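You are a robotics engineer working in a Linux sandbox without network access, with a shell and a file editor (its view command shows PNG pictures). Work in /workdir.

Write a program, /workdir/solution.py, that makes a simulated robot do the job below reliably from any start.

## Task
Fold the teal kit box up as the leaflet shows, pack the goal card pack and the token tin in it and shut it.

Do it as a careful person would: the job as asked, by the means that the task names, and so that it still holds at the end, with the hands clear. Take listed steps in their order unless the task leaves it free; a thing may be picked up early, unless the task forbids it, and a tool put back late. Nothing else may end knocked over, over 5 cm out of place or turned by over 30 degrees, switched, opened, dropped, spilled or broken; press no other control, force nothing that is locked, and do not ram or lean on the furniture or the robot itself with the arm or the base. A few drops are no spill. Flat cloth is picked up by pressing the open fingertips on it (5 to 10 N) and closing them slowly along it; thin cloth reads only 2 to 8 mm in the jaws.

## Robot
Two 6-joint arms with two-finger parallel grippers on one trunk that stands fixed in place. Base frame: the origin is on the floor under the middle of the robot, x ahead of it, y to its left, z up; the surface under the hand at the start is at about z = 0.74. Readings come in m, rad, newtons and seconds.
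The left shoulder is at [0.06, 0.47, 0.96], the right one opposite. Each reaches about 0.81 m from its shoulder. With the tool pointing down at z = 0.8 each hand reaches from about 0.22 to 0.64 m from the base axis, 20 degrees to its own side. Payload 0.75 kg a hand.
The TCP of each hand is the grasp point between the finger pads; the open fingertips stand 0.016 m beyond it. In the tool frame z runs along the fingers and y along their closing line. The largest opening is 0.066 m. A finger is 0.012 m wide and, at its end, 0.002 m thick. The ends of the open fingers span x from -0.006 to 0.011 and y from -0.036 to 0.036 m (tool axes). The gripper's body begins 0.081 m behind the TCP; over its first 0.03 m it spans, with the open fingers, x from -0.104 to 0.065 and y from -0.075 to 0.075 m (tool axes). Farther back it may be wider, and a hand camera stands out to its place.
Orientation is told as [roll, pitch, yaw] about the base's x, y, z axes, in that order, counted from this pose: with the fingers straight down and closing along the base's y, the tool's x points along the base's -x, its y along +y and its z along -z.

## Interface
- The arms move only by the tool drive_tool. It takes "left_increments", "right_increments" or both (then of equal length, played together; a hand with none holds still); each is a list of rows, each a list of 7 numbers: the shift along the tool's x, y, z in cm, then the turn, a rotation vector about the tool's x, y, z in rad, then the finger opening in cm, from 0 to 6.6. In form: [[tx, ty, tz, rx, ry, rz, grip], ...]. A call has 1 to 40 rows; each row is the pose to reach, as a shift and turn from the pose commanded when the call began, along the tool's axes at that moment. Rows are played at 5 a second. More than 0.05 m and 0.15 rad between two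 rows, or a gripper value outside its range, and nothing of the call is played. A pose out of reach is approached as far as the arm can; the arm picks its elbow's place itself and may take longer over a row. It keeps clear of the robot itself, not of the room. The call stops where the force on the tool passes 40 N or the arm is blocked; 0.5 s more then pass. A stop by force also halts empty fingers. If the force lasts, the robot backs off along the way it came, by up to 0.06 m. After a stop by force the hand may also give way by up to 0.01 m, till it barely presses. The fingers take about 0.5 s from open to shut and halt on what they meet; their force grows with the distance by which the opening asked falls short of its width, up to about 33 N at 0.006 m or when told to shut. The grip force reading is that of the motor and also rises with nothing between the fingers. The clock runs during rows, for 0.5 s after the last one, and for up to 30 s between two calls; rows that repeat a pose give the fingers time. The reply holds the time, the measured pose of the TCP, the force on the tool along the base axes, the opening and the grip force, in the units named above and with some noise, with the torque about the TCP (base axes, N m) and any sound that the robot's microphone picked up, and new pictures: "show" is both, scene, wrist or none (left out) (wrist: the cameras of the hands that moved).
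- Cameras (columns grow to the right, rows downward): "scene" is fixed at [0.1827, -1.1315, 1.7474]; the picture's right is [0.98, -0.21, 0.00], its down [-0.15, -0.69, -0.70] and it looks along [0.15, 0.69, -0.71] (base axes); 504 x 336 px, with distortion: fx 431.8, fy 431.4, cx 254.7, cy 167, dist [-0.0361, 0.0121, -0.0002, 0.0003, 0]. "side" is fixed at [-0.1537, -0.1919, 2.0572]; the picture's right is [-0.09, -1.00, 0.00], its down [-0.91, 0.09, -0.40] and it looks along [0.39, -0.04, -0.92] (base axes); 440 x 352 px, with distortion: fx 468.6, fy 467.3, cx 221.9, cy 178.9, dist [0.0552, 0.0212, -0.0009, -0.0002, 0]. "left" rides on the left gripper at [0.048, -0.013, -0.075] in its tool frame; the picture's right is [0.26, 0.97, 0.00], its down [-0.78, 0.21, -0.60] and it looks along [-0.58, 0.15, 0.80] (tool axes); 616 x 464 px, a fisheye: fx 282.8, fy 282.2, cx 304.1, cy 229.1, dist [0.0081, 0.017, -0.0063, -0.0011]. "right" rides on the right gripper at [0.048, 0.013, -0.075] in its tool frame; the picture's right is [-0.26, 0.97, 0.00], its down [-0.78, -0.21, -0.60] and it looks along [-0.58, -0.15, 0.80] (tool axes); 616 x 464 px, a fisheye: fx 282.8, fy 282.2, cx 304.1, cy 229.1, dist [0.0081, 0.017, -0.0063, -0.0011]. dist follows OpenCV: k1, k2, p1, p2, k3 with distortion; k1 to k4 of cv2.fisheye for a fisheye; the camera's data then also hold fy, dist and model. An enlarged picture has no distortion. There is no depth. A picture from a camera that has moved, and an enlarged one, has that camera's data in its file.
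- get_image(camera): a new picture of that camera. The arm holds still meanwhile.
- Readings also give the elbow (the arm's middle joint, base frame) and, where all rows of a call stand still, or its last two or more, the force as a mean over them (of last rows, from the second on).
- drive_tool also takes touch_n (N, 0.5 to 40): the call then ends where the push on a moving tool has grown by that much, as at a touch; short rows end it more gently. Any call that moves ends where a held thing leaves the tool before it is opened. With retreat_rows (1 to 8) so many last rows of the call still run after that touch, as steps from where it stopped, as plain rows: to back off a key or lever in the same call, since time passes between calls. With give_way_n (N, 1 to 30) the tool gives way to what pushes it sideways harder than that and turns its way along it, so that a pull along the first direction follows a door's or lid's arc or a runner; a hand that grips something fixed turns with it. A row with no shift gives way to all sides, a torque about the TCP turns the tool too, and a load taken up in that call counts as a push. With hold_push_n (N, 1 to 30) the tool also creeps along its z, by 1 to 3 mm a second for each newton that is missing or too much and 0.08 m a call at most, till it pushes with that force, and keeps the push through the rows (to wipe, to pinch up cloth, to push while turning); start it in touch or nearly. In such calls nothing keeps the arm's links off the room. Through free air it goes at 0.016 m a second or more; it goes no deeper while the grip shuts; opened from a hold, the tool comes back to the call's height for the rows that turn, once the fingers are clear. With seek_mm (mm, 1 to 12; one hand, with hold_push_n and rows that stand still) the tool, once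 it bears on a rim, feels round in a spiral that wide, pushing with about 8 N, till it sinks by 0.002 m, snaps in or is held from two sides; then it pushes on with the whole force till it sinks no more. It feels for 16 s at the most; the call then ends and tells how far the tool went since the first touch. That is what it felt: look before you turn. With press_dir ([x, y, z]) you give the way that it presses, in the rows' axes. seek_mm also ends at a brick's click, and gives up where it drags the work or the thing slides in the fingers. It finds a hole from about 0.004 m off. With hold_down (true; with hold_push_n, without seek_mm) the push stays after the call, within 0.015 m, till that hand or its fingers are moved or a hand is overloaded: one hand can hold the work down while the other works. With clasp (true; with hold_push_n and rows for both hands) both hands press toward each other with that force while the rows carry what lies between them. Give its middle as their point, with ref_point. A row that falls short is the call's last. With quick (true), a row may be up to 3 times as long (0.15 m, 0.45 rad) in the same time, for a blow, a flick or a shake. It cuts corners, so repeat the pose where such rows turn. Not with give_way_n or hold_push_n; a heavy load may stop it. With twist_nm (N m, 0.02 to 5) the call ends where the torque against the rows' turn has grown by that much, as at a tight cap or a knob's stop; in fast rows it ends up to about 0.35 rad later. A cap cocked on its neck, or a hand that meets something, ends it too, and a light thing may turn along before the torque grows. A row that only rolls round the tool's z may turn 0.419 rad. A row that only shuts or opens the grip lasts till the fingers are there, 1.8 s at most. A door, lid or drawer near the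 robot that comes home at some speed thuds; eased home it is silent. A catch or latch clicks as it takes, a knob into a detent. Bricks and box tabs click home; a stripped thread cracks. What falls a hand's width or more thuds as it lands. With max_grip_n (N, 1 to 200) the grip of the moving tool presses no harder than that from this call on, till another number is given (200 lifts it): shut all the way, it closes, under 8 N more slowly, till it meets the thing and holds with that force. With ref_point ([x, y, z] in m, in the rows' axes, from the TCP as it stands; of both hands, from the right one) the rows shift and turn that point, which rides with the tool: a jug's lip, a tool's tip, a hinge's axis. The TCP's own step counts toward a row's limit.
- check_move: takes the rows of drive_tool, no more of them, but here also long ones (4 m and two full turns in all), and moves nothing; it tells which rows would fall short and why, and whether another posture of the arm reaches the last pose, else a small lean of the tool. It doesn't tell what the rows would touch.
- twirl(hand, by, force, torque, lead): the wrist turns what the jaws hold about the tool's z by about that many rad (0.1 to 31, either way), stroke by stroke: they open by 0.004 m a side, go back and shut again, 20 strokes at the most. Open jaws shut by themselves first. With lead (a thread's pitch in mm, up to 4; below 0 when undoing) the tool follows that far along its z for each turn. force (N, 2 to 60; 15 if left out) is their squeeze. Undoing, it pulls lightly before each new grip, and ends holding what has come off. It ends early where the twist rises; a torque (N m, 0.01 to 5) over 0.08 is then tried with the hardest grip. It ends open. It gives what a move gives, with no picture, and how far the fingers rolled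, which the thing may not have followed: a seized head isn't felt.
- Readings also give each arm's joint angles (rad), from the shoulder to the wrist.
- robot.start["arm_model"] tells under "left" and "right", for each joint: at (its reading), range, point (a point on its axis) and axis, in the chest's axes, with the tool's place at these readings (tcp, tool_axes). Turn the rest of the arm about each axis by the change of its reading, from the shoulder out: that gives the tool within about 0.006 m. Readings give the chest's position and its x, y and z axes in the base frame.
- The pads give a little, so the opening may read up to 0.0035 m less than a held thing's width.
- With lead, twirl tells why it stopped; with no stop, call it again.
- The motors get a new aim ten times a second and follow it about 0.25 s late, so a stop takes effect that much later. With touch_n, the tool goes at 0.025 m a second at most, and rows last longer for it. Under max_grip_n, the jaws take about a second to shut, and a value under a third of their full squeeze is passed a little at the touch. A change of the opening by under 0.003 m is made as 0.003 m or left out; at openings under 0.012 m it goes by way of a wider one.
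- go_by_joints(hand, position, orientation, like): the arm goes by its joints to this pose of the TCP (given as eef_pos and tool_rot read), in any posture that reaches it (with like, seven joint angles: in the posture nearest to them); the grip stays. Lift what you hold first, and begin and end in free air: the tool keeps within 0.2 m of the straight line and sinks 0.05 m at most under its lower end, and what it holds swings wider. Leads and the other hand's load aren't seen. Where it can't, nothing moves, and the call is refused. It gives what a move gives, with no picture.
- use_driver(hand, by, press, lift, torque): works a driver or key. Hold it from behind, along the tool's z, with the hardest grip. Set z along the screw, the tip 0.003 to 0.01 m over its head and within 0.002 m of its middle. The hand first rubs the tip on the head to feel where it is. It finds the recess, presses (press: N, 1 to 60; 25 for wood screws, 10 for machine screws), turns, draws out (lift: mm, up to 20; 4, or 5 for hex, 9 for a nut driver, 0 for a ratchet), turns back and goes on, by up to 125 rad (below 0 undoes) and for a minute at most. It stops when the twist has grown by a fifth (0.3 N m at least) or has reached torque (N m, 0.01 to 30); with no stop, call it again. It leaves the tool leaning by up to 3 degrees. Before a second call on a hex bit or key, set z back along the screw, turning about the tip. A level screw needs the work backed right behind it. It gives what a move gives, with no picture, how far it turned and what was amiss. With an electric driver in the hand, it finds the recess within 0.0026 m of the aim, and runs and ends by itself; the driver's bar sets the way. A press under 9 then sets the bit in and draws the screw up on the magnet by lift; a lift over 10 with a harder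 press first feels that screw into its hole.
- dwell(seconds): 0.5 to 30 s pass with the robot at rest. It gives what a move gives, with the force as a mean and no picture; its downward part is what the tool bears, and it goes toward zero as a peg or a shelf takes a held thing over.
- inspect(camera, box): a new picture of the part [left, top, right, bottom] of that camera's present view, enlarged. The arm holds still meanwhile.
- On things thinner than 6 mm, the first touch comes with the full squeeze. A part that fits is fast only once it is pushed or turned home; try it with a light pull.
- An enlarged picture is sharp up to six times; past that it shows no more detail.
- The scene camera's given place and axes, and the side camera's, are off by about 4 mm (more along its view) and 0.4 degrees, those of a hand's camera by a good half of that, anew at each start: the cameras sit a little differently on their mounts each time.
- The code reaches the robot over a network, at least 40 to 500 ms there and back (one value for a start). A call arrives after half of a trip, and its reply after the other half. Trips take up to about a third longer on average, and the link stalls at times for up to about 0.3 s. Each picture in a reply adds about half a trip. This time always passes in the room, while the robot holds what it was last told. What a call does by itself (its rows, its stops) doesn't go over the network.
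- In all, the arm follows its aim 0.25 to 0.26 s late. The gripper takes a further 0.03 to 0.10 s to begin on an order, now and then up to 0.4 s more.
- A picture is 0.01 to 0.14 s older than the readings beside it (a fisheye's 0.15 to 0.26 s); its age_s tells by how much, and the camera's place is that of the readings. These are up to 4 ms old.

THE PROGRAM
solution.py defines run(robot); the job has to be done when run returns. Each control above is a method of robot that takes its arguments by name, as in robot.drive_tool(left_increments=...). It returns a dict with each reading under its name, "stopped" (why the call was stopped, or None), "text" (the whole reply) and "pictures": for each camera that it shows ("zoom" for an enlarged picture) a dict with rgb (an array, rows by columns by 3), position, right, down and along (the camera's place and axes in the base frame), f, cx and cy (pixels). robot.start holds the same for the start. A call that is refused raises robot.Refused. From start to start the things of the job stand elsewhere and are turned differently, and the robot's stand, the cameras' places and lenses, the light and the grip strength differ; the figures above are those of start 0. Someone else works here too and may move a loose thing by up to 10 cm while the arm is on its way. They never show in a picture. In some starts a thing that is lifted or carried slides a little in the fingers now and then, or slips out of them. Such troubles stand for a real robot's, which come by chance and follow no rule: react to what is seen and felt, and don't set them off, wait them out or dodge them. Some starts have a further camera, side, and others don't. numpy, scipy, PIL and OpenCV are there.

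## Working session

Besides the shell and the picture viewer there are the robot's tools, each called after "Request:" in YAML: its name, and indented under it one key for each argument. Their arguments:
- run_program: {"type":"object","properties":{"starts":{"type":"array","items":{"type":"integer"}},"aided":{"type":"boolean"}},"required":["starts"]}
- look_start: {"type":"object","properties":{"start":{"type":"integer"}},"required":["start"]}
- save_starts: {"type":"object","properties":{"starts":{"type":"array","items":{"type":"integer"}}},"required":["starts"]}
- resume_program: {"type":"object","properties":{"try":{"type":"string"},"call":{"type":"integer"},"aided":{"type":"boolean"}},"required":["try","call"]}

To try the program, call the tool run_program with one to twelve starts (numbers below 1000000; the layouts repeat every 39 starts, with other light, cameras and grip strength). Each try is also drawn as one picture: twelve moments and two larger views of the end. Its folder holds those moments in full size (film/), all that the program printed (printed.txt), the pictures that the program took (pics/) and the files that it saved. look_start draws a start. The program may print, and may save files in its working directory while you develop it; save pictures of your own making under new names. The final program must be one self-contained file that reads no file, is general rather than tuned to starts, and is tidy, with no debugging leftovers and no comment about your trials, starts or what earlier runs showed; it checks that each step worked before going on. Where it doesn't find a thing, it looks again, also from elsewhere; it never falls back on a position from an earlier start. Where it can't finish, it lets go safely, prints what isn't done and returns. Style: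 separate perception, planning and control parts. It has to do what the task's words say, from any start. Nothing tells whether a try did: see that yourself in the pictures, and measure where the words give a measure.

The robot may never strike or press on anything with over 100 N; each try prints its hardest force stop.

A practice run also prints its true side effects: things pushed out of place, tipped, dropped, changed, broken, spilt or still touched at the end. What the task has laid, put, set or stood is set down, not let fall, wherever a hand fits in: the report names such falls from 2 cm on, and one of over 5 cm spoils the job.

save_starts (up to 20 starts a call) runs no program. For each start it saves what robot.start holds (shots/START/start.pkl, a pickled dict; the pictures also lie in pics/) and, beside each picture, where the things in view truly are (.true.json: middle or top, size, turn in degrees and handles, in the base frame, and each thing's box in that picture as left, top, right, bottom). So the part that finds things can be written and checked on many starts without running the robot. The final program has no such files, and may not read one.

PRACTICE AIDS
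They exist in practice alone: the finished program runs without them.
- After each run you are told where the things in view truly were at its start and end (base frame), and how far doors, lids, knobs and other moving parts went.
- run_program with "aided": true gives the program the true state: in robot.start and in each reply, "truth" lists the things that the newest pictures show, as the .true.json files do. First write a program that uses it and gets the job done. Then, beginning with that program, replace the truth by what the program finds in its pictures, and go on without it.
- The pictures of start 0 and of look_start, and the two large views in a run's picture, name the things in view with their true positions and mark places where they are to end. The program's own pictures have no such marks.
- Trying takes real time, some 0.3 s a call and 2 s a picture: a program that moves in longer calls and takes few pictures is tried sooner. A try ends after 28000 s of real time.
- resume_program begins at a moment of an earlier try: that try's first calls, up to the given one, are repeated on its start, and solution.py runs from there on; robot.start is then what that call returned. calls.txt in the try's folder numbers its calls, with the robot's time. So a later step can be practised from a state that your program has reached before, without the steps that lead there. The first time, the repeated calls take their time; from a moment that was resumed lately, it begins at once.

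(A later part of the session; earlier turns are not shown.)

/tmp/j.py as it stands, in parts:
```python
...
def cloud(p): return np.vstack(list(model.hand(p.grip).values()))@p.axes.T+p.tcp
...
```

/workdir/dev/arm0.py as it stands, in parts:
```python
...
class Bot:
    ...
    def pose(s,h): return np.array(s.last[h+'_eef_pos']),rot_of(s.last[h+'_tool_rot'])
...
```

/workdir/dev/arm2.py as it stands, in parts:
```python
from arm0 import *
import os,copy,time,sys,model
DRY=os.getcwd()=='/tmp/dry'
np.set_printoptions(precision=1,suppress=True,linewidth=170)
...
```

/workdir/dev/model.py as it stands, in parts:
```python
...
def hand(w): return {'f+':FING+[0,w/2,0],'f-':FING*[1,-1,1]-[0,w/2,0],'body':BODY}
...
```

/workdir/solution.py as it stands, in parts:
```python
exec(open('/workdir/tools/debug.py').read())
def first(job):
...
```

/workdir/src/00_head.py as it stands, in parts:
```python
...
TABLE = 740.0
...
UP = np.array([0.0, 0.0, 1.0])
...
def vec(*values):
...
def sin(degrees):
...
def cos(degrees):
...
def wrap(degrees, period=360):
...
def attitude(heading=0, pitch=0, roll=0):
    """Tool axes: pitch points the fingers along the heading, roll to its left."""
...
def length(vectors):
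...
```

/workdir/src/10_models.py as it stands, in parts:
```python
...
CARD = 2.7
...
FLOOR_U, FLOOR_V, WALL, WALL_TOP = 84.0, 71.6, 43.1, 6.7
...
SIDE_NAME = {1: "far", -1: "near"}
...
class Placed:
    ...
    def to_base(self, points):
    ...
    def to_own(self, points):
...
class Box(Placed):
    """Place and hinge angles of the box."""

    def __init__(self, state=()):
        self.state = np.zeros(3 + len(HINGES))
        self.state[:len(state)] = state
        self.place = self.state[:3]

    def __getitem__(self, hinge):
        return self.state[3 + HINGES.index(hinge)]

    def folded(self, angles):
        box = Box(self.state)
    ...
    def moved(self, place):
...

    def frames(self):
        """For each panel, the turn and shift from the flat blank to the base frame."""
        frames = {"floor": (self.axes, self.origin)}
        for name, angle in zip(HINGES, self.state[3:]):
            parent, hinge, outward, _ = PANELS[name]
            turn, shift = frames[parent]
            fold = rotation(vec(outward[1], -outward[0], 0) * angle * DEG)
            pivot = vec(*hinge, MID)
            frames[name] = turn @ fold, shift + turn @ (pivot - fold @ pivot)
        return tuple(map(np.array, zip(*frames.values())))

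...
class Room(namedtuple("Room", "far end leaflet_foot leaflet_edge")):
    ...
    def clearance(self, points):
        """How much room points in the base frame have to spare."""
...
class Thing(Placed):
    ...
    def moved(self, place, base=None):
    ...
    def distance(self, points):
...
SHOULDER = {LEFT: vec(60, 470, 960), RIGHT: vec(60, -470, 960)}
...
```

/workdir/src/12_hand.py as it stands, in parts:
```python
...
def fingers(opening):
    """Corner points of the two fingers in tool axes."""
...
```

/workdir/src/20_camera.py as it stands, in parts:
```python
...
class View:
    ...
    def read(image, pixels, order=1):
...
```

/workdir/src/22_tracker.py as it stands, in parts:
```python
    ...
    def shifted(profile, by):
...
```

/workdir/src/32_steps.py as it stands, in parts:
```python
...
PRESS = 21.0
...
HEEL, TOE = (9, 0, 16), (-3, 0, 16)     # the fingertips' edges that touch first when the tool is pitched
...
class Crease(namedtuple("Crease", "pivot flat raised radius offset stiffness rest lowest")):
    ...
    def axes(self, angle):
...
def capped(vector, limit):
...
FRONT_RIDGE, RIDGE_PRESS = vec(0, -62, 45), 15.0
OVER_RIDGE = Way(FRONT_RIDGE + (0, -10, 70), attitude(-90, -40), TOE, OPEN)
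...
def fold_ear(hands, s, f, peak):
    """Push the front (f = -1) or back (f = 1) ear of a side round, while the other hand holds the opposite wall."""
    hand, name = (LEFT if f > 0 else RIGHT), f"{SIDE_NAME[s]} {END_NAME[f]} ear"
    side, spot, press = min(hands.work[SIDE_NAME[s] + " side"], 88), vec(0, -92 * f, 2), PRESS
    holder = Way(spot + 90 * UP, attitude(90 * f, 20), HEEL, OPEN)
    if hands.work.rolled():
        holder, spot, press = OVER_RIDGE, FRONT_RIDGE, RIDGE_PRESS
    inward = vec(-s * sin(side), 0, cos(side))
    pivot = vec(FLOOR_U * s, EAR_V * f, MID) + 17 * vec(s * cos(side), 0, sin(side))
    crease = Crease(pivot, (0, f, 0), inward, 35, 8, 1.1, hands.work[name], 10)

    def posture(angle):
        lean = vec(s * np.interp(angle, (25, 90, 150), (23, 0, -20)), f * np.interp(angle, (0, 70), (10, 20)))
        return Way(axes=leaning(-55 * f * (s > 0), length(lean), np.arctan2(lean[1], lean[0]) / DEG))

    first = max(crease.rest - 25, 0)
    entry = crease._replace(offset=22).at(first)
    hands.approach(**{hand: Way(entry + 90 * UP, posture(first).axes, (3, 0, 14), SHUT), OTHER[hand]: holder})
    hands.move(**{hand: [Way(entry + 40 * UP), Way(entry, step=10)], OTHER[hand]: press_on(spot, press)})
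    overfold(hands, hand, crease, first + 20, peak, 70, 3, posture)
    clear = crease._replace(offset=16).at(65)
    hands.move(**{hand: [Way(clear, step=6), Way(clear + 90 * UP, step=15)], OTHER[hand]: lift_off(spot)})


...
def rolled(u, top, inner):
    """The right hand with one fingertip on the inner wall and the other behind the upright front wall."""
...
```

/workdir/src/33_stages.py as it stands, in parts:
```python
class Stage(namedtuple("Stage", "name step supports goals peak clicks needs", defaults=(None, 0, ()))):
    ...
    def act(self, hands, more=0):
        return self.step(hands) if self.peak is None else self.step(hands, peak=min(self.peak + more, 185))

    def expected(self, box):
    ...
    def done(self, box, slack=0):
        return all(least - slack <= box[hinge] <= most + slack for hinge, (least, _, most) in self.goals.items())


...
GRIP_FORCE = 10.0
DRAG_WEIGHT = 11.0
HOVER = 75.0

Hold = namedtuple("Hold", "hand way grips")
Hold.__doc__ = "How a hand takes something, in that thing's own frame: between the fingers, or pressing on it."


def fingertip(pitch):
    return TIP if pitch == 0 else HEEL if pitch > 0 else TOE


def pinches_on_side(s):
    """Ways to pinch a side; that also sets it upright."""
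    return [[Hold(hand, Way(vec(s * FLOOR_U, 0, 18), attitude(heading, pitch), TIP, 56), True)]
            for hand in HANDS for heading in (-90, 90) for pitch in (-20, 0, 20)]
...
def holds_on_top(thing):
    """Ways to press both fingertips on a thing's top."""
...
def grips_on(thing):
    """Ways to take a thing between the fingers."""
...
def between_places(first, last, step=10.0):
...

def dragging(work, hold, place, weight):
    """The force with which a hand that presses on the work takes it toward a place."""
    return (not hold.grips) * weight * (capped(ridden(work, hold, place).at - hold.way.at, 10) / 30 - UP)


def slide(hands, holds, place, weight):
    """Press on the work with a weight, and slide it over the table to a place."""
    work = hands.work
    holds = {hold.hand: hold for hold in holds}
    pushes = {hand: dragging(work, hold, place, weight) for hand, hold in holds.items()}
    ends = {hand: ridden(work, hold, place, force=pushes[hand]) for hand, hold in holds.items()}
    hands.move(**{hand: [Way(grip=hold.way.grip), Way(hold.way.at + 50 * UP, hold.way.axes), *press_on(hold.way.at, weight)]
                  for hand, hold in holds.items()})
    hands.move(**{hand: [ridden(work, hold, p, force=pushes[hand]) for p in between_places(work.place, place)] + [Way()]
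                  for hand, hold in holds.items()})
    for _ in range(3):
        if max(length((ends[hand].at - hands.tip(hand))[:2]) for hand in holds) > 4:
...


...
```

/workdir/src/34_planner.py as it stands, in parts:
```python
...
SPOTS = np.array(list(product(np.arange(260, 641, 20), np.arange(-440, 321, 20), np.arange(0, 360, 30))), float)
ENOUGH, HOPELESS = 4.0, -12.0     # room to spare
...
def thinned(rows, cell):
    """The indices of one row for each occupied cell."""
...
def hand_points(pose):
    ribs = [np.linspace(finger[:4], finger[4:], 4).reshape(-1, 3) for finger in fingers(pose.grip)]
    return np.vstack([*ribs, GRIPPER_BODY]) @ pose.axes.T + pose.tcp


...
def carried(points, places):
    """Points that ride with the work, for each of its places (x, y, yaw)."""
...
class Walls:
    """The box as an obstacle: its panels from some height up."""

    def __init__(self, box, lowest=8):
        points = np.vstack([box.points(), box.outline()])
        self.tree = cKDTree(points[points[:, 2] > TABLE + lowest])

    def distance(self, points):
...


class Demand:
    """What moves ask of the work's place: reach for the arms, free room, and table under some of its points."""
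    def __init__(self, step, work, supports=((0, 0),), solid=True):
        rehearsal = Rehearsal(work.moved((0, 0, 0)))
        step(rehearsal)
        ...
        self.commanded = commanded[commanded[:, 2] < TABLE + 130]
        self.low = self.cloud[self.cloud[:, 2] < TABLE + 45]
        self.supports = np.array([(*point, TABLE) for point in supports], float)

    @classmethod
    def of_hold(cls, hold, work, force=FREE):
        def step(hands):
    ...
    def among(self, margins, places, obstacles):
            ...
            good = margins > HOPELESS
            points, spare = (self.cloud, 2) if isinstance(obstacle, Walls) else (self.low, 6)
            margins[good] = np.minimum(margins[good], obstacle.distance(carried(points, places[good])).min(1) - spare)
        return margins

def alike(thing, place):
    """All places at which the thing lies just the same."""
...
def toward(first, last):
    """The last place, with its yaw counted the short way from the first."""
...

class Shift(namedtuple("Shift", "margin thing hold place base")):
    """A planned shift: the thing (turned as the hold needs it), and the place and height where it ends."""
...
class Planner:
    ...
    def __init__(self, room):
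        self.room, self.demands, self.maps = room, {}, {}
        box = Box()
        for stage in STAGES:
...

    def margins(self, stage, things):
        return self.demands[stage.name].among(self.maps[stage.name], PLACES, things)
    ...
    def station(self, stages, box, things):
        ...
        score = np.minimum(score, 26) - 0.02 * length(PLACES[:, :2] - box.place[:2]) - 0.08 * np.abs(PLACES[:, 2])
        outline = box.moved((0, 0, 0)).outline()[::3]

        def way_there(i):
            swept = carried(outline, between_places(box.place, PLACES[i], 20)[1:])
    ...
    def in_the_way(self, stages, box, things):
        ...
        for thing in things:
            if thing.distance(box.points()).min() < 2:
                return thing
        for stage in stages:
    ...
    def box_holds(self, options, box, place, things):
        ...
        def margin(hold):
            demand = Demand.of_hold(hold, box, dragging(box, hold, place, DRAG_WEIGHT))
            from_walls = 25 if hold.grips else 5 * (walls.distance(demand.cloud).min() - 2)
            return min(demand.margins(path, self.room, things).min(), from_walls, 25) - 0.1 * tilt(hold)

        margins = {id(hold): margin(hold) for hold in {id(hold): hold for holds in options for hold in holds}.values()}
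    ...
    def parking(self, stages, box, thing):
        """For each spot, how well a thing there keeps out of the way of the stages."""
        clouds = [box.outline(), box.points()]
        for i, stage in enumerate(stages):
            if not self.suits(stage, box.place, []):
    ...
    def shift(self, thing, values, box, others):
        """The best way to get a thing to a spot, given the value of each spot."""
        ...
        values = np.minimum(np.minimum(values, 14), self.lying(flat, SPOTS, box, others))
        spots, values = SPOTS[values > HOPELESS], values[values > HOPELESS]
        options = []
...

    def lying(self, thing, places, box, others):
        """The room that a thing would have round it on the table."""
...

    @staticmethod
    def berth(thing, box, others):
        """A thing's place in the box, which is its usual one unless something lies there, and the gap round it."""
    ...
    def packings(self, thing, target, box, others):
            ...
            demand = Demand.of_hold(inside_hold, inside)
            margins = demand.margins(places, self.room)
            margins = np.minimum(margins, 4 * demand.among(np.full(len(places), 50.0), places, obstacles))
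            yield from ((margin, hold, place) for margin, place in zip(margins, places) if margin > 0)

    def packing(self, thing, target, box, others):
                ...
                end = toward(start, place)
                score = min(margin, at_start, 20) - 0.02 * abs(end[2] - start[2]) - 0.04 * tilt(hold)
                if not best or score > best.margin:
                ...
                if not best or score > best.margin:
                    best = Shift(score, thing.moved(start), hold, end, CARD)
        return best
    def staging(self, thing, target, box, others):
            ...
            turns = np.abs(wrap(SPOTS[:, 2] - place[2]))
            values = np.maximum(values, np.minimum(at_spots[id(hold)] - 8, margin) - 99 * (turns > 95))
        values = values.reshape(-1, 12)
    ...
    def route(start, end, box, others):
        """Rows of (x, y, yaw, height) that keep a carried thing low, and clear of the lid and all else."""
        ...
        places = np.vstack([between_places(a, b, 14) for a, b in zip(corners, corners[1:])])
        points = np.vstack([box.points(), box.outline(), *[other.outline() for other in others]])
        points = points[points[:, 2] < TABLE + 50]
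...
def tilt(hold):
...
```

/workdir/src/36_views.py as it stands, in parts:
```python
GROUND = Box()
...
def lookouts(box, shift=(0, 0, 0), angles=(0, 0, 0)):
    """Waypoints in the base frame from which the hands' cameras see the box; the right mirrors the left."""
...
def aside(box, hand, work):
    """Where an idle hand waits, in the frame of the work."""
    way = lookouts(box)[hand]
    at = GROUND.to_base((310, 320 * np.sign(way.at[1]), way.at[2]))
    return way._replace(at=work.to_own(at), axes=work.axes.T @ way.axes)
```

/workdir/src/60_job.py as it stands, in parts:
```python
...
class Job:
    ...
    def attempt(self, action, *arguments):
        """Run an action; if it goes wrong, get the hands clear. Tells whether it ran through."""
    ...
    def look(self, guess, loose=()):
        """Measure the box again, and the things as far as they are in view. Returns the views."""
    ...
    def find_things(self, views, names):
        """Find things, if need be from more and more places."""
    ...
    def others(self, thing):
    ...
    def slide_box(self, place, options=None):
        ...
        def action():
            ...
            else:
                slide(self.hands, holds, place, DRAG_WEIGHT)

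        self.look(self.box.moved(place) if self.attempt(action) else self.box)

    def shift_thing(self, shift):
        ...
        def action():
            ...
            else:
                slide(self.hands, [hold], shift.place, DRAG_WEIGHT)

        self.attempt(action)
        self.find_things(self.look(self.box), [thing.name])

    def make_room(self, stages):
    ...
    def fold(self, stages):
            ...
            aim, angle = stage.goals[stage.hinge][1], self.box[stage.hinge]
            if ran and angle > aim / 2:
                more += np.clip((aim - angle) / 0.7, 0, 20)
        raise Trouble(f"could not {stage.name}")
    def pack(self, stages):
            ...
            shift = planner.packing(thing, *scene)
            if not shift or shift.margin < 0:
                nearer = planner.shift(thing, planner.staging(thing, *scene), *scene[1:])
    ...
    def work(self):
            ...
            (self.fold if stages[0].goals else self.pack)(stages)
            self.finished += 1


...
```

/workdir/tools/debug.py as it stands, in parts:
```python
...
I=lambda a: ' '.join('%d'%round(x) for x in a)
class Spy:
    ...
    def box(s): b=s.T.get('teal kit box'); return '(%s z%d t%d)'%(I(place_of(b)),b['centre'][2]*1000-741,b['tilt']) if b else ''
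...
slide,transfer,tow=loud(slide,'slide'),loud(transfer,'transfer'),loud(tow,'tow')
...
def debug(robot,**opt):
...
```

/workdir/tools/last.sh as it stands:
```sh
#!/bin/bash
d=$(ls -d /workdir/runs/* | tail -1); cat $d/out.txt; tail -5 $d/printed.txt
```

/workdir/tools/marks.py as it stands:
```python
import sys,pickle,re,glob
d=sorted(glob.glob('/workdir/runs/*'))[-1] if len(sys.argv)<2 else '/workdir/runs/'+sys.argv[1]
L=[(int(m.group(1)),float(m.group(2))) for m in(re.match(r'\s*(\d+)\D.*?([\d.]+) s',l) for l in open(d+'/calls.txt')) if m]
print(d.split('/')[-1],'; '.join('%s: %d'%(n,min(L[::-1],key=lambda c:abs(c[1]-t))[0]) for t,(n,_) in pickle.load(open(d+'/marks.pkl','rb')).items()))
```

Request:
resume_program:
  try: "073_start15"
  call: 45
  aided: true

```text
start 15: the program ran to its end; ended at 166 s after 15 calls; force stops 0; side effects: none; picture: runs/077_start15/film.png
truly, at the start (base frame, m): teal kit box middle [0.303, -0.032, 0.741], turned 12.0 degrees; goal card pack middle [0.526, -0.07, 0.749], turned 84.0 degrees; teal kit box inside top [0.303, -0.03, 0.743], turned 12.0 degrees; token tin middle [0.477, 0.193, 0.749], turned 107.0 degrees; teal kit box right lid wing middle [0.36, 0.168, 0.741], turned to 0.0 degrees (shut 90.0, open 0.0); teal kit box front wall middle [0.322, -0.123, 0.741], turned to -0.0 degrees (shut 90.0, open 0.0); teal kit box wall top middle [0.327, -0.148, 0.741], turned to -0.0 degrees (shut 90.0, open 0.0); teal kit box inner wall middle [0.332, -0.172, 0.741], turned to 0.0 degrees (shut 90.0, open 0.0); teal kit box lid middle [0.267, 0.146, 0.741], turned to 0.0 degrees (shut 90.0, open 0.0); teal kit box right back ear middle [0.388, 0.08, 0.741], turned to 0.0 degrees (shut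 90.0, open 0.0); teal kit box lid flap middle [0.25, 0.228, 0.741], turned to 0.0 degrees (shut 90.0, open 0.0); teal kit box left front ear middle [0.219, -0.146, 0.741], turned to -0.0 degrees (shut 90.0, open 0.0); teal kit box right front ear middle [0.426, -0.104, 0.741], turned to -0.0 degrees (shut 90.0, open 0.0); teal kit box back wall middle [0.285, 0.06, 0.741], turned to -0.0 degrees (shut 90.0, open 0.0); teal kit box left side middle [0.2, -0.053, 0.741], turned to 0.0 degrees (shut 90.0, open 0.0); teal kit box right side middle [0.407, -0.011, 0.741], turned to 0.0 degrees (shut 90.0, open 0.0)
truly, at the end (base frame, m): teal kit box middle [0.308, 0.012, 0.742], turned -27.0 degrees; goal card pack middle [0.554, -0.078, 0.749], turned 76.0 degrees; teal kit box inside top [0.309, 0.013, 0.743], turned -27.0 degrees; token tin middle [0.477, 0.193, 0.749], turned 107.0 degrees; teal kit box lid flap middle [0.42, 0.235, 0.807], turned to 1.4 degrees (shut 90.0, open 0.0); teal kit box left lid wing middle [0.302, 0.213, 0.772], turned to 0.0 degrees (shut 90.0, open 0.0); teal kit box lid middle [0.387, 0.168, 0.77], turned to 25.8 degrees (shut 90.0, open 0.0); teal kit box right front ear middle [0.36, -0.121, 0.742], turned to 0.0 degrees (shut 90.0, open 0.0); teal kit box front wall middle [0.266, -0.071, 0.742], turned to -0.0 degrees (shut 90.0, open 0.0); teal kit box right side middle [0.403, -0.036, 0.742], turned to 0.0 degrees (shut 90.0, open 0.0); teal kit box wall top middle [0.255, -0.094, 0.742], turned to 0.2 degrees (shut 90.0, open 0.0); teal kit box back wall middle [0.35, 0.095, 0.742], turned to -0.0 degrees (shut 90.0, open 0.0); teal kit box left back ear middle [0.256, 0.142, 0.742], turned to 0.0 degrees (shut 90.0, open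 0.0); teal kit box right lid wing middle [0.473, 0.127, 0.772], turned to 0.1 degrees (shut 90.0, open 0.0); teal kit box inner wall middle [0.244, -0.116, 0.742], turned to -0.0 degrees (shut 90.0, open 0.0); teal kit box right back ear middle [0.444, 0.047, 0.742], turned to 0.0 degrees (shut 90.0, open 0.0)
truly, parts that move: teal kit box right lid wing turns from 90 (shut) to 0 (open) degrees: 0 at the start, 0 to 0.1 on the way, 0.1 at the end; teal kit box front wall turns from 90 (shut) to 0 (open) degrees: -0 at the start, -0 to -0 on the way, -0 at the end; teal kit box wall top turns from 90 (shut) to 0 (open) degrees: -0 at the start, -0 to 0.2 on the way, 0.2 at the end; teal kit box inner wall turns from 90 (shut) to 0 (open) degrees: 0 at the start, 0 to 0 on the way, -0 at the end; teal kit box lid turns from 90 (shut) to 0 (open) degrees: 0 at the start, 0 to 29.8 on the way, 25.8 at the end; teal kit box right back ear turns from 90 (shut) to 0 (open) degrees: 0 at the start, 0 to 0 on the way, 0 at the end; teal kit box lid flap turns from 90 (shut) to 0 (open) degrees: 0 at the start, 0 to 1.5 on the way, 1.4 at the end; teal kit box left front ear turns from 90 (shut) to 0 (open) degrees: -0 at the start, -0 to -0 on the way, 0 at the end
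```

```bash
cd /workdir && tools/last.sh | cut -c1-190; python3 tools/marks.py 073_start10 >/dev/null; sed -n 121,130p runs/073_start10/calls.txt | tr '\n' ';'
```

```text
left [72. 93.  2.] [ 0.  -0.4 -0.9]
right [ 72. -93.   2.] [ 0.   0.3 -0.9]
  slide to (306 38 -42)
    149.2 l(72 93 2)e(-2 1 -1)f(0 0 -11)w0 F(-1 1 11)g25 r(72 -93 2)e(-2 0 -1)f(0 0 -11)w0 F(0 2 14)g23 lid=29 (346 35 13 z1 t0)
    152.3 l(75 8 2)e(7 3 -1)f(0 -4 -11)w0 F(-5 12 14)g25 r(-77 -99 2)e(-1 -4 0)f(-4 0 -11)w0 F(7 2 3)g24 lid=26 (315 16 -25 z1 t0)
    153.5 l(75 8 2)e(7 3 -1)f(-1 -3 -11)w0 F(-2 12 14)g25 r(-77 -99 2)e(-2 -4 0)f(-3 1 -11)w0 F(3 -2 6)g23 lid=26 (315 16 -25 z1 t0)
    154.6 l(75 8 2)e(7 2 -1)f(-2 -3 -11)w0 F(1 10 13)g25 r(-77 -99 2)e(-3 -3 0)f(-2 2 -11)w0 F(4 -2 5)g24 lid=26 (314 16 -26 z1 t0)
    155.8 l(75 8 2)e(2 -1 -1)f(-4 -2 -11)w0 F(7 1 15)g25 r(-77 -99 2)e(-11 6 0)f(-1 3 -11)w0 F(1 2 1)g24 lid=26 (309 13 -27 z0 t0)
    158.6 l(75 8 77)e(-1 -1 1)f(0 0 0)w0 F(0 -1 -6)g25 r(-77 -99 77)e(0 2 1)f(0 0 0)w0 F(1 0 -5)g24 lid=26 (308 12 -27 z1 t0)
  166 see (313 11 -27) moved (7 -27 15) true(308 12 -27 z1 t0) s96
DONE
t 166 wall 37 cpu 6 calls 15
121 384.7 s drive_tool;122 389.7 s drive_tool;123 392.1 s drive_tool;124 397.5 s drive_tool;125 400.8 s drive_tool;126 404.1 s drive_tool;127 409.3 s drive_tool;128 413.2 s drive_tool;129 415.8 s drive_tool;130 420.5 s drive_tool;
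```

```bash
cd /workdir && cat tools/flow.py tools/par.sh; sed -n 1,40p src/00_head.py | grep import
```

```text
"""planner flow with ideal execution"""
exec(open('/workdir/tools/lib.py').read()); exec(open('/workdir/tools/fake.py').read())
I=lambda a:' '.join('%d'%round(x) for x in a)
for n in map(int,sys.argv[1:]):
    J=Job(Fake(n)); J.room=room0(n); P=J.planner=Planner(J.room); J.box=Box(place_of(truth0(n)['teal kit box'])); J.things={t.name:t for t in things0(n)}; out=[]; t0=time.time(); rng=np.random.default_rng(n)
    def slide_box(place,options=None):
        sw=carried(J.box.moved((0,0,0)).outline()[::2],between_places(J.box.place,place,10)[1:]); d=min([99]+[t.distance(sw).min() for t in J.loose_things()]); dr=J.room.clearance(sw).min()+12
        holds=P.box_holds(options or holds_on_box(J.box),J.box,place,J.loose_things()); m=min(Demand.of_hold(h,J.box,dragging(J.box,h,place,DRAG_WEIGHT)).margins(between_places(J.box.place,place,20),J.room,J.loose_things()).min() for h in holds)
        out.append('>'+('(sw%d)'%d if d<3 else '')+('(RM%d)'%dr if dr<8 else '')+('(h%d)'%m if m<2 else '')); J.box=J.box.moved(place+rng.normal(0,1,3)*(2,2,.7))
    def shift_thing(x):
        out.append('[%s%s%s%d%s]'%(x.thing.name[0],x.hold.hand[0],'g' if x.hold.grips else 'p',x.margin,'' if x.base else ' '+I(x.place[:2]-x.thing.place[:2]))); J.things[x.thing.name]=x.thing.moved(x.place,x.base)
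    J.slide_box,J.shift_thing=slide_box,shift_thing
    try:
        for i,st in enumerate(STAGES):
            if st.goals:
                J.prepare(STAGES[i:]); m=P.margin(st,J.box.place,J.loose_things())
                out.append(' %d%s'%(i,':m%d'%m if m<8 else '')); J.box=st.expected(J.box)
            else: out.append(' pack'); J.pack(STAGES[i:])
    except Trouble as e: out.append('FAIL '+str(e))
    print(n,''.join(out),'%.0fs'%(time.time()-t0),flush=True)
export OMP_NUM_THREADS=1 OPENBLAS_NUM_THREADS=1; (python $1 0 1 2 3 4 5 6 7 8 9 > /tmp/a.txt 2>&1 & python $1 10 11 12 13 14 15 16 17 18 19 > /tmp/b.txt 2>&1; wait); cat /tmp/a.txt /tmp/b.txt
import re
from collections import namedtuple
from contextlib import suppress
from functools import partial
from itertools import product
import cv2
import numpy as np
from scipy.ndimage import map_coordinates
from scipy.optimize import least_squares
from scipy.spatial import cKDTree
from scipy.spatial.transform import Rotation
```

```bash
cd /workdir && git status 2>/dev/null | head -2; cp -r src /tmp/src_073; python3 - <<'E'
import sys; sys.path.insert(0,'/workdir/tools'); from sub import sub
sub('src/00_head.py','from collections import namedtuple','from collections import Counter, namedtuple')
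sub('src/36_views.py','''    way = lookouts(box)[hand]
    at = GROUND.to_base((310, 320 * np.sign(way.at[1]), way.at[2]))''','''    way = lookouts(box)[hand]
    at = GROUND.to_base((310, 320 * np.sign(SHOULDER[hand][1]), way.at[2]))''')
sub('src/10_models.py','''    def frames(self):''','''    def footprint(self):
        """Points of the table that lie under the box."""
        points = np.vstack([self.points(), self.outline()[::2]])
        return np.c_[points[:, :2], np.full(len(points), TABLE)]

    def frames(self):''')
sub('src/10_models.py','''    """Place and hinge angles of the box."""
''','''    """Place and hinge angles of the box."""

    name = "box"
''')
# ears
sub('src/32_steps.py','''    side, spot, press = min(hands.work[SIDE_NAME[s] + " side"], 88), vec(0, -92 * f, 2), PRESS
    holder = Way(spot + 90 * UP, attitude(90 * f, 20), HEEL, OPEN)
    if hands.work.rolled():
        holder, spot, press = OVER_RIDGE, FRONT_RIDGE, RIDGE_PRESS
    inward = vec(-s * sin(side), 0, cos(side))
''','''    side, spot, press = min(hands.work[SIDE_NAME[s] + " side"], 88), vec(0, -92 * f, 2), PRESS
    holder = Way(spot + 90 * UP, attitude(90 * f, 20), HEEL, OPEN)
    rise = max(90 - side, 18)       # keeps the ear's tip out of the slots in the floor
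    if hands.work.rolled():
        holder, spot, press, rise = OVER_RIDGE, FRONT_RIDGE, RIDGE_PRESS, 4
    inward = vec(-s * cos(rise), 0, sin(rise))
''')
sub('src/33_stages.py','''        return self.step(hands) if self.peak is None else self.step(hands, peak=min(self.peak + more, 185))
''','''        if self.peak is None:
            return self.step(hands)
        return self.step(hands, peak=min(self.peak + more, 22.5 + 1.5 * self.goals[self.hinge][2], 185))
''')
sub('src/33_stages.py','''        return all(least - slack <= box[hinge] <= most + slack for hinge, (least, _, most) in self.goals.items())
''','''        """Whether the goals are met; bending a crease again can't make up for too much."""
        return all(least - slack <= box[hinge] and (self.peak or box[hinge] <= most + slack)
                   for hinge, (least, _, most) in self.goals.items())
''')
sub('src/60_job.py','''            if ran and angle > aim / 2:
''','''            if ran and angle > aim - 22:
''')
sub('src/33_stages.py','''DRAG_WEIGHT = 11.0
HOVER = 75.0

Hold = namedtuple("Hold", "hand way grips")
Hold.__doc__ = "How a hand takes something, in that thing's own frame: between the fingers, or pressing on it."
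''','''HOVER = 75.0


class Hold(namedtuple("Hold", "hand way grips")):
    """How a hand takes something, in that thing's own frame: between the fingers, or pressing on it."""

    def kind(self, work):
        return work.name, self.hand, self.grips, *self.way.at[:2]


def drag_weight(work):
    return 17.0 if isinstance(work, Box) else 15.0
''')
sub('src/33_stages.py','''def dragging(work, hold, place, weight):
    """The force with which a hand that presses on the work takes it toward a place."""
    return (not hold.grips) * weight * (capped(''','''def dragging(work, hold, place):
    """The force with which a hand that presses on the work takes it toward a place."""
    return (not hold.grips) * drag_weight(work) * (capped(''')
sub('src/33_stages.py','''def slide(hands, holds, place, weight):
    """Press on the work with a weight, and slide it over the table to a place."""
    work = hands.work
''','''def slide(hands, holds, place):
    """Press on the work, and slide it over the table to a place."""
    work, weight = hands.work, drag_weight(hands.work)
''')
sub('src/33_stages.py','dragging(work, hold, place, weight) for','dragging(work, hold, place) for')
sub('src/60_job.py','''                slide(self.hands, holds, place, DRAG_WEIGHT)

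        self.look(self.box.moved(place) if self.attempt(action) else self.box)
''','''                slide(self.hands, holds, place)

        before = self.box
        self.look(self.box.moved(place) if self.attempt(action) else self.box)
        self.planner.learn(holds, before, self.box, place)
''')
sub('src/60_job.py','''                slide(self.hands, [hold], shift.place, DRAG_WEIGHT)

        self.attempt(action)
        self.find_things(self.look(self.box), [thing.name])
''','''                slide(self.hands, [hold], shift.place)

        self.attempt(action)
        self.find_things(self.look(self.box), [thing.name])
        self.planner.learn([hold], thing, self.things[thing.name], shift.place)
''')
sub('src/60_job.py','''            self.finished += 1
''','''            self.planner.failures.clear()
            self.finished += 1
''')
sub('src/60_job.py','shift.margin < 0','shift.score < 0')
P='src/34_planner.py'
sub(P,'''    ribs = [np.linspace(finger[:4], finger[4:], 4).reshape(-1, 3) for finger in fingers(pose.grip)]
    return np.vstack([*ribs, GRIPPER_BODY]) @ pose.axes.T + pose.tcp
''','''    ribs = [np.linspace(finger[:4], finger[4:], 5).reshape(-1, 3) for finger in fingers(pose.grip)]
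    bar = np.linspace(GRIPPER_BODY[0:8:2], GRIPPER_BODY[1:8:2], 5).reshape(-1, 3)
    return np.vstack([*ribs, bar, GRIPPER_BODY[8:]]) @ pose.axes.T + pose.tcp
''')
sub(P,'''    """The box as an obstacle: its panels from some height up."""

    def __init__(self, box, lowest=8):
        points = np.vstack([box.points(), box.outline()])
        self.tree = cKDTree(points[points[:, 2] > TABLE + lowest])
''','''    """The box as an obstacle: its panels from some height up, and the space under them."""

    def __init__(self, box, lowest=8):
        points = np.vstack([box.points(), box.outline()])
        points = points[points[:, 2] > TABLE + lowest]
        points = np.vstack([points - depth * UP for depth in range(0, 170, 8)])
        self.tree = cKDTree(points[points[:, 2] > TABLE])
''')
sub(P,'''        self.low = self.cloud[self.cloud[:, 2] < TABLE + 45]
''','''        self.low = self.cloud[self.cloud[:, 2] < TABLE + 45]
        if solid:
            low = np.vstack([rehearsal.work.footprint(), self.low])
            self.low = low[thinned(low, 16)]
''')
sub(P,'''            points, spare = (self.cloud, 2) if isinstance(obstacle, Walls) else (self.low, 6)
            margins[good] = np.minimum(margins[good], obstacle.distance(carried(points, places[good])).min(1) - spare)
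''','''            points, weight = (self.cloud, 3) if isinstance(obstacle, Walls) else (self.low, 1)
            margins[good] = np.minimum(margins[good], weight * (obstacle.distance(carried(points, places[good])).min(1) - 6))
''')
sub(P,'''class Shift(namedtuple("Shift", "margin thing hold place base")):''','''def risk(margin):
    """What little room to spare takes off a plan's score."""
    return 2 * np.maximum(6 - margin, 0)


class Shift(namedtuple("Shift", "score thing hold place base")):''')
sub(P,'''        self.room, self.demands, self.maps = room, {}, {}
''','''        self.room, self.demands, self.maps, self.failures = room, {}, {}, Counter()
''')
sub(P,'''    def margins(self, stage, things):''','''    def learn(self, holds, before, after, place):
        """Note holds that have failed to get something near to its place, so that others are tried."""
        if length(after.place[:2] - place[:2]) > max(20, length(before.place[:2] - place[:2]) / 2):
            self.failures.update(hold.kind(before) for hold in holds)

    def distrust(self, hold, work):
        return 9 * self.failures[hold.kind(work)]

    def margins(self, stage, things):''')
sub(P,'''        outline = box.moved((0, 0, 0)).outline()[::3]
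''','''        outline = box.moved((0, 0, 0)).outline()[::3]
        outline = np.vstack([outline, outline * (1, 1, 0) + TABLE * UP])
''')
sub(P,'''            if thing.distance(box.points()).min() < 2:
''','''            if thing.distance(box.footprint()).min() < 0:
''')
sub(P,'''dragging(box, hold, place, DRAG_WEIGHT))''','''dragging(box, hold, place))''')
sub(P,'''from_walls, 25) - 0.1 * tilt(hold)
''','''from_walls, 25) - 0.1 * tilt(hold) - self.distrust(hold, box)
''')
sub(P,'''        clouds = [box.outline(), box.points()]
''','''        clouds = [box.footprint()]
''')
s=open(P).read(); a=s.index('        spots, values = SPOTS[values > HOPELESS]'); b=s.index('    def lying(')
s=s[:a]+'''        spots, values = SPOTS[values > 2 * HOPELESS], values[values > 2 * HOPELESS]
        options = []
        for hold in grips_on(thing) + holds_on_top(thing) * int(thing.base == 0):
            demand, starts = Demand.of_hold(hold, thing), alike(thing, thing.place)
            at_starts = demand.margins(starts, self.room, obstacles)
            if at_starts.max() > HOPELESS:
                at_spots = demand.margins(spots, self.room, obstacles)
                for start, at_start in zip(starts, at_starts):
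                    turns = np.abs(wrap(spots[:, 2] - start[2]))
                    gains = values - 0.012 * length(spots[:, :2] - start[:2]) - 0.03 * turns - 3 * (not hold.grips) \\
                        - 99 * (turns > (130 if hold.grips else 65)) - self.distrust(hold, thing)
                    scores = gains - risk(np.minimum(at_spots, at_start))
                    options += [(scores[i], gains[i], hold, demand, start, toward(start, spots[i]))
                                for i in np.argsort(-scores)[:8] if min(at_spots[i], at_start) > HOPELESS]
        best = None
        for score, gain, hold, demand, start, place in sorted(options, key=lambda option: -option[0])[:400]:
            if best and best.score >= score:
                break
            margin = self.on_the_way(thing.moved(start), hold, demand, place, box, others)
            score = min(score, gain - risk(margin))
            if margin > HOPELESS and (not best or score > best.score):
                best = Shift(score, thing.moved(start), hold, place, 0.0)
        return best

    def on_the_way(self, thing, hold, demand, place, box, others):
        """The least room that a thing and the hand have to spare while it is shifted."""
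        flat = thing.moved((0, 0, 0), 0)
        if hold.grips:
            path, obstacles = self.route(thing.place, place, box, others)[::2, :3], [Walls(box, 50)]
            room = self.room.clearance(carried(flat.outline(), path)).min(1)
        else:
            path, obstacles = between_places(thing.place, place, 25), [Walls(box), *others]
            room = self.lying(flat, path, box, others)
        return min(demand.margins(path, self.room, obstacles).min(), 3 * (room.min() - min(room[0], 0)) + 10)

'''+s[b:]
a=s.index('            margins = demand.margins(places, self.room)\n'); b=s.index('            yield from')
s=s[:a]+'            margins = demand.margins(places, self.room, obstacles)\n'+s[b:]
s=s.replace('for margin, place in zip(margins, places) if margin > 0)','for margin, place in zip(margins, places) if margin > -6)')
a=s.index('                score = min(margin, at_start, 20)'); b=s.index('                    best = Shift(score, thing.moved(start), hold, end, CARD)')
s=s[:a]+'''                score = min(margin + 6, at_start, 20) - 0.02 * abs(end[2] - start[2]) - 0.04 * tilt(hold) - self.distrust(hold, thing)
                if not best or score > best.score:
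                    score = min(score, self.on_the_way(thing.moved(start), hold, demand, end, box, others) + 6)
                if not best or score > best.score:
'''+s[b:]
s=s.replace('at_spots[id(hold)] - 8, margin)','at_spots[id(hold)] - 8, margin + 6)')
a=s.index('    @staticmethod\n    def route'); b=s.index('        points = np.vstack([box.points(), box.outline(), *[other')
s=s[:a]+'''    def route(self, start, end, box, others):
        """Rows of (x, y, yaw, height) that keep a carried thing low, and clear of the leaflet, the lid and all else."""
        corners, yaw = [start, end], (start[2] + end[2]) / 2
        bend = vec(self.room.leaflet_foot - 95, self.room.leaflet_edge + 90, yaw)
        u, v, _ = box.to_own((*start[:2], TABLE))
        if min(start[1], end[1]) < bend[1] - 60 and max(start[0], end[0]) > bend[0] + 30:
            corners.insert(1, bend)
        elif v > 30 and u > FLOOR_U and length(end[:2] - box.place[:2]) < FLOOR_U:
            corners.insert(1, vec(*box.to_base((150, 10, 0))[:2], yaw))
        places = np.vstack([between_places(a, b, 14) for a, b in zip(corners, corners[1:])])
'''+s[b:]
open(P,'w').write(s)
for f in ('tools/flow.py','tools/debug.py'):
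    s=open(f).read().replace(',DRAG_WEIGHT)',')').replace('x.margin','x.score'); open(f,'w').write(s)
sub('tools/flow.py',"out.append('[%s%s%s%d%s]'%(x.thing.name[0],x.hold.hand[0],'g' if x.hold.grips else 'p',x.score,'' if x.base else ' '+I(x.place[:2]-x.thing.place[:2])))",
"m=P.on_the_way(x.thing,x.hold,Demand.of_hold(x.hold,x.thing),x.place,J.box,J.others(x.thing)); out.append('[%s%s%s%s%s]'%(x.thing.name[0],x.hold.hand[0],'g' if x.hold.grips else 'p','m%d'%m if m<3 else '','' if x.base else ' '+I(x.place[:2]/10)))")
E
grep -n DRAG_WEIGHT -r src tools | head; time bash tools/par.sh tools/flow.py
```

```text
0 > 0> 1> 2:m6 3:m6> 4 5> 6> 7>>> 8>(h0) 9> 10 11 12 pack>[grg][trg] 14 4s
1 > 0> 1>(h-7) 2 3> 4 5> 6> 7>>> 8> 9:m7> 10 11 12 pack[grp 50 -12][grg][tlgm-1] 14 9s
2 > 0> 1> 2 3:m6> 4> 5> 6> 7>>> 8> 9> 10 11 12 pack>[grg][trg] 14 5s
3 [glp 60 0]> 0> 1> 2 3> 4 5> 6> 7>>> 8> 9:m4> 10 11 12 pack[grpm-1 48 -10][grg][tlgm1] 14 10s
4 [tlp 56 12][grg 32 -36]> 0> 1> 2> 3>(h-16) 4> 5> 6>(h-6) 7>>> 8:m3> 9> 10 11> 12 pack[grg][tlpm-9 52 24][tlg 48 22][tlgm-11] 14 17s
5 [trgm0 30 -30][grgm2 30 -40]> 0> 1>(h-7) 2>(h-6) 3:m5>(h-20) 4> 5> 6>(h-16) 7>>> 8:m-3> 9> 10 11> 12 pack[grg][trg] 14 6s
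6 > 0 1> 2 3> 4> 5> 6> 7>> 8> 9> 10 11 12 pack>[grp 54 -16][grg][tlg 56 10][tlg] 14 12s
7 > 0 1> 2 3> 4> 5> 6> 7>> 8> 9> 10 11 12 pack>[grp 52 -14][grg][tlg 52 8][tlgm1] 14 12s
8 [tlg 48 10][tlp 54 10][grg 30 -36]> 0> 1> 2> 3:m1>(h-8) 4:m6> 5> 6> 7>>> 8:m-3> 9> 10 11> 12 pack[grg][tlpm1 48 20][tlgm-11] 14 15s
9 [tlp 54 12][glp 54 -4]> 0:m5> 1> 2> 3:m1> 4> 5> 6:m5>(h-7) 7:m6>>> 8:m-13> 9:m5> 10 11> 12 pack[glgm-35][tlpm1 48 20][tlgm-12] 14 15s
10 [grgm0 30 -38]> 0> 1>(h-4) 2>(h-6) 3> 4:m7 5:m7> 6>(h-7) 7>>> 8:m2> 9> 10 11> 12 pack[grg][tlgm-3] 14 5s
11 > 0 1> 2 3> 4 5> 6> 7>> 8> 9> 10 11 12 pack>[grp 52 -14][grg][tlgm-1] 14 8s
12 > 0 1> 2 3 4> 5> 6> 7>> 8> 9> 10 11 12 pack>[glgm-4][trg] 14 5s
13 > 0> 1>(h-3) 2> 3> 4:m3> 5> 6> 7>>> 8> 9> 10 11 12 pack>[glg 52 14][glgm-5][trg] 14 10s
14 [tlp 60 14]>(h-11) 0> 1> 2 3:m7> 4 5> 6> 7>>> 8:m4>(h0) 9> 10 11 12 pack[glp 50 12][glgm-12][tlpm-3 50 28][tlgm-10] 14 24s
15 [grg 34 -34][tlg 58 10]> 0> 1> 2> 3> 4 5> 6> 7>>> 8> 9> 10 11 12 pack[grg][tlg 52 18][tlgm-4] 14 11s
16 [glp 52 -6][tlp 54 8]> 0> 1> 2>(RM7) 3:m0> 4> 5> 6:m-1> 7>>> 8:m-6> 9> 10 11> 12 pack[grgm-22][trpm0 48 8][tlgm-6] 14 17s
17 > 0 1> 2 3> 4 5> 6 7>>> 8> 9> 10 11 12 pack>[grg][trp 56 -10][trg] 14 8s
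18 > 0 1> 2 3> 4 5> 6> 7>> 8> 9> 10 11 12 pack>[grp 56 -22][grg][trg] 14 9s
19 > 0:m7> 1>(h-4) 2:m5 3:m5> 4> 5> 6:m2>(h-7) 7>(h-4)>(h-7)> 8:m5>(h-4) 9> 10 11 12 pack[glp 50 12][glgm-9][tlg 50 20][tlgm-11] 14 24s
real	2m41.432s
user	4m39.953s
sys	0m23.384s
```

```bash
cd /workdir && python3 - <<'E'
import sys; sys.path.insert(0,'/workdir/tools'); from sub import sub
sub('tools/flow.py',"    J.slide_box,J.shift_thing=","""    _st=shift_thing
    def shift_thing(x):
        D=Demand.of_hold(x.hold,x.thing); path=P.route(x.thing.place,x.place,J.box,J.others(x.thing))[::2,:3]
        if os.environ.get('V') and x.base: print(' box',I(J.box.place),x.thing.name[0],I(x.thing.place),'own',I(J.box.to_own(x.thing.origin)[:2]),'>',I(x.place),'z',x.hold.way.axes[:,2].round(2),'\\n   room',I(D.margins(path,J.room)),'| walls',I(D.among(np.full(len(path),50.),path,[Walls(J.box,50)])),'| thing',I(J.room.clearance(carried(x.thing.moved((0,0,0)).outline(),path)).min(1)))
        _st(x)
    J.slide_box,J.shift_thing=""")
sub('tools/flow.py',"I=lambda","import os\nI=lambda")
E
(V=1 python3 tools/flow.py 4 9 12 > /tmp/a.txt & V=1 python3 tools/flow.py 16 19 >/tmp/b.txt; wait; cat /tmp/a.txt /tmp/b.txt | cut -c1-200 | grep -v pack)
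```

```text
 box 334 -3 1 g 320 -360 0 own -17 -357 > 361 -2 1 z [ 0.  0. -1.] 
   room 15 17 20 23 25 28 31 32 28 25 32 46 60 56 41 | walls 50 50 50 50 50 50 50 50 50 50 50 50 50 50 50 | thing 18 21 23 26 29 31 34 37 45 62 65 77 93 112 132
 box 334 -3 1 t 480 220 270 own 149 221 > 296 -3 271 z [ 0.   0.3 -1. ] 
   room 20 19 19 18 18 17 17 16 0 9 22 32 41 48 54 31 | walls 38 8 -12 -4 -11 0 13 50 50 35 15 15 50 50 50 39 | thing 78 78 77 77 76 76 75 75 75 88 115 142 164 149 122 96
 box 333 -4 1 g 540 -40 -150 own 206 -39 > 360 -4 -179 z [ 0.  0. -1.] 
   room -35 -35 -35 -35 -35 -22 13 29 | walls 50 50 50 50 50 50 50 50 | thing -3 25 44 50 56 63 70 77
 box 333 -4 1 t 480 200 390 own 149 202 > 295 -4 301 z [-0.  -0.3 -1. ] 
   room 28 22 17 13 10 6 0 -8 1 14 23 31 37 43 47 | walls 29 -13 -9 -13 -4 -11 -8 48 34 30 50 50 36 -10 -12 | thing 73 73 72 72 71 71 70 70 83 101 100 98 97 99 96
 box 347 -2 -1 g 624 149 -155 own 274 157 > 374 -3 -181 z [ 0.   0.5 -0.9] 
   room 15 20 23 25 27 28 28 27 32 42 50 57 63 | walls 50 50 50 50 50 26 25 32 5 7 14 -5 18 | thing 50 69 88 107 126 145 164 158 160 162 164 169 158
 box 347 -2 -1 t 620 -99 285 own 275 -91 > 309 -2 449 z [ 0.   0.5 -0.9] 
   room 8 12 18 28 44 47 45 42 37 31 24 16 6 | walls 50 50 50 50 50 50 50 50 50 50 50 50 50 | thing 68 80 88 96 104 114 126 140 156 172 146 121 96
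 box 335 -3 0 g 520 -60 120 own 185 -57 > 362 -3 180 z [-0.  -0.3 -1. ] 
   room -17 -20 -22 8 27 31 32 | walls 50 50 50 50 50 50 50 | thing 10 36 43 52 62 74 87
 box 335 -3 0 t 480 80 540 own 145 83 > 297 -3 630 z [ 0.   0.3 -1. ] 
   room 10 15 24 12 24 34 43 49 54 57 32 | walls 3 -7 -3 50 12 50 -6 28 50 50 46 | thing 73 71 70 68 81 108 110 108 107 109 98
 box 318 -32 0 g 500 120 330 own 181 153 > 345 -32 180 z [ 0.   0.3 -1. ] 
   room 20 18 16 12 7 -2 -9 17 31 40 46 | walls 23 11 13 30 50 50 50 47 45 50 50 | thing 87 88 92 99 108 90 73 64 57 65 69
 box 318 -32 0 t 500 200 270 own 181 233 > 280 -32 120 z [ 0.   0.3 -1. ] 
   room 45 45 48 52 57 49 40 27 10 -1 12 21 27 32 35 38 37 | walls 50 50 50 22 -2 -12 -2 17 45 50 22 -9 3 33 50 50 50 | thing 103 107 111 114 118 122 126 122 96 83 82 81 84 92 102 94 68
```

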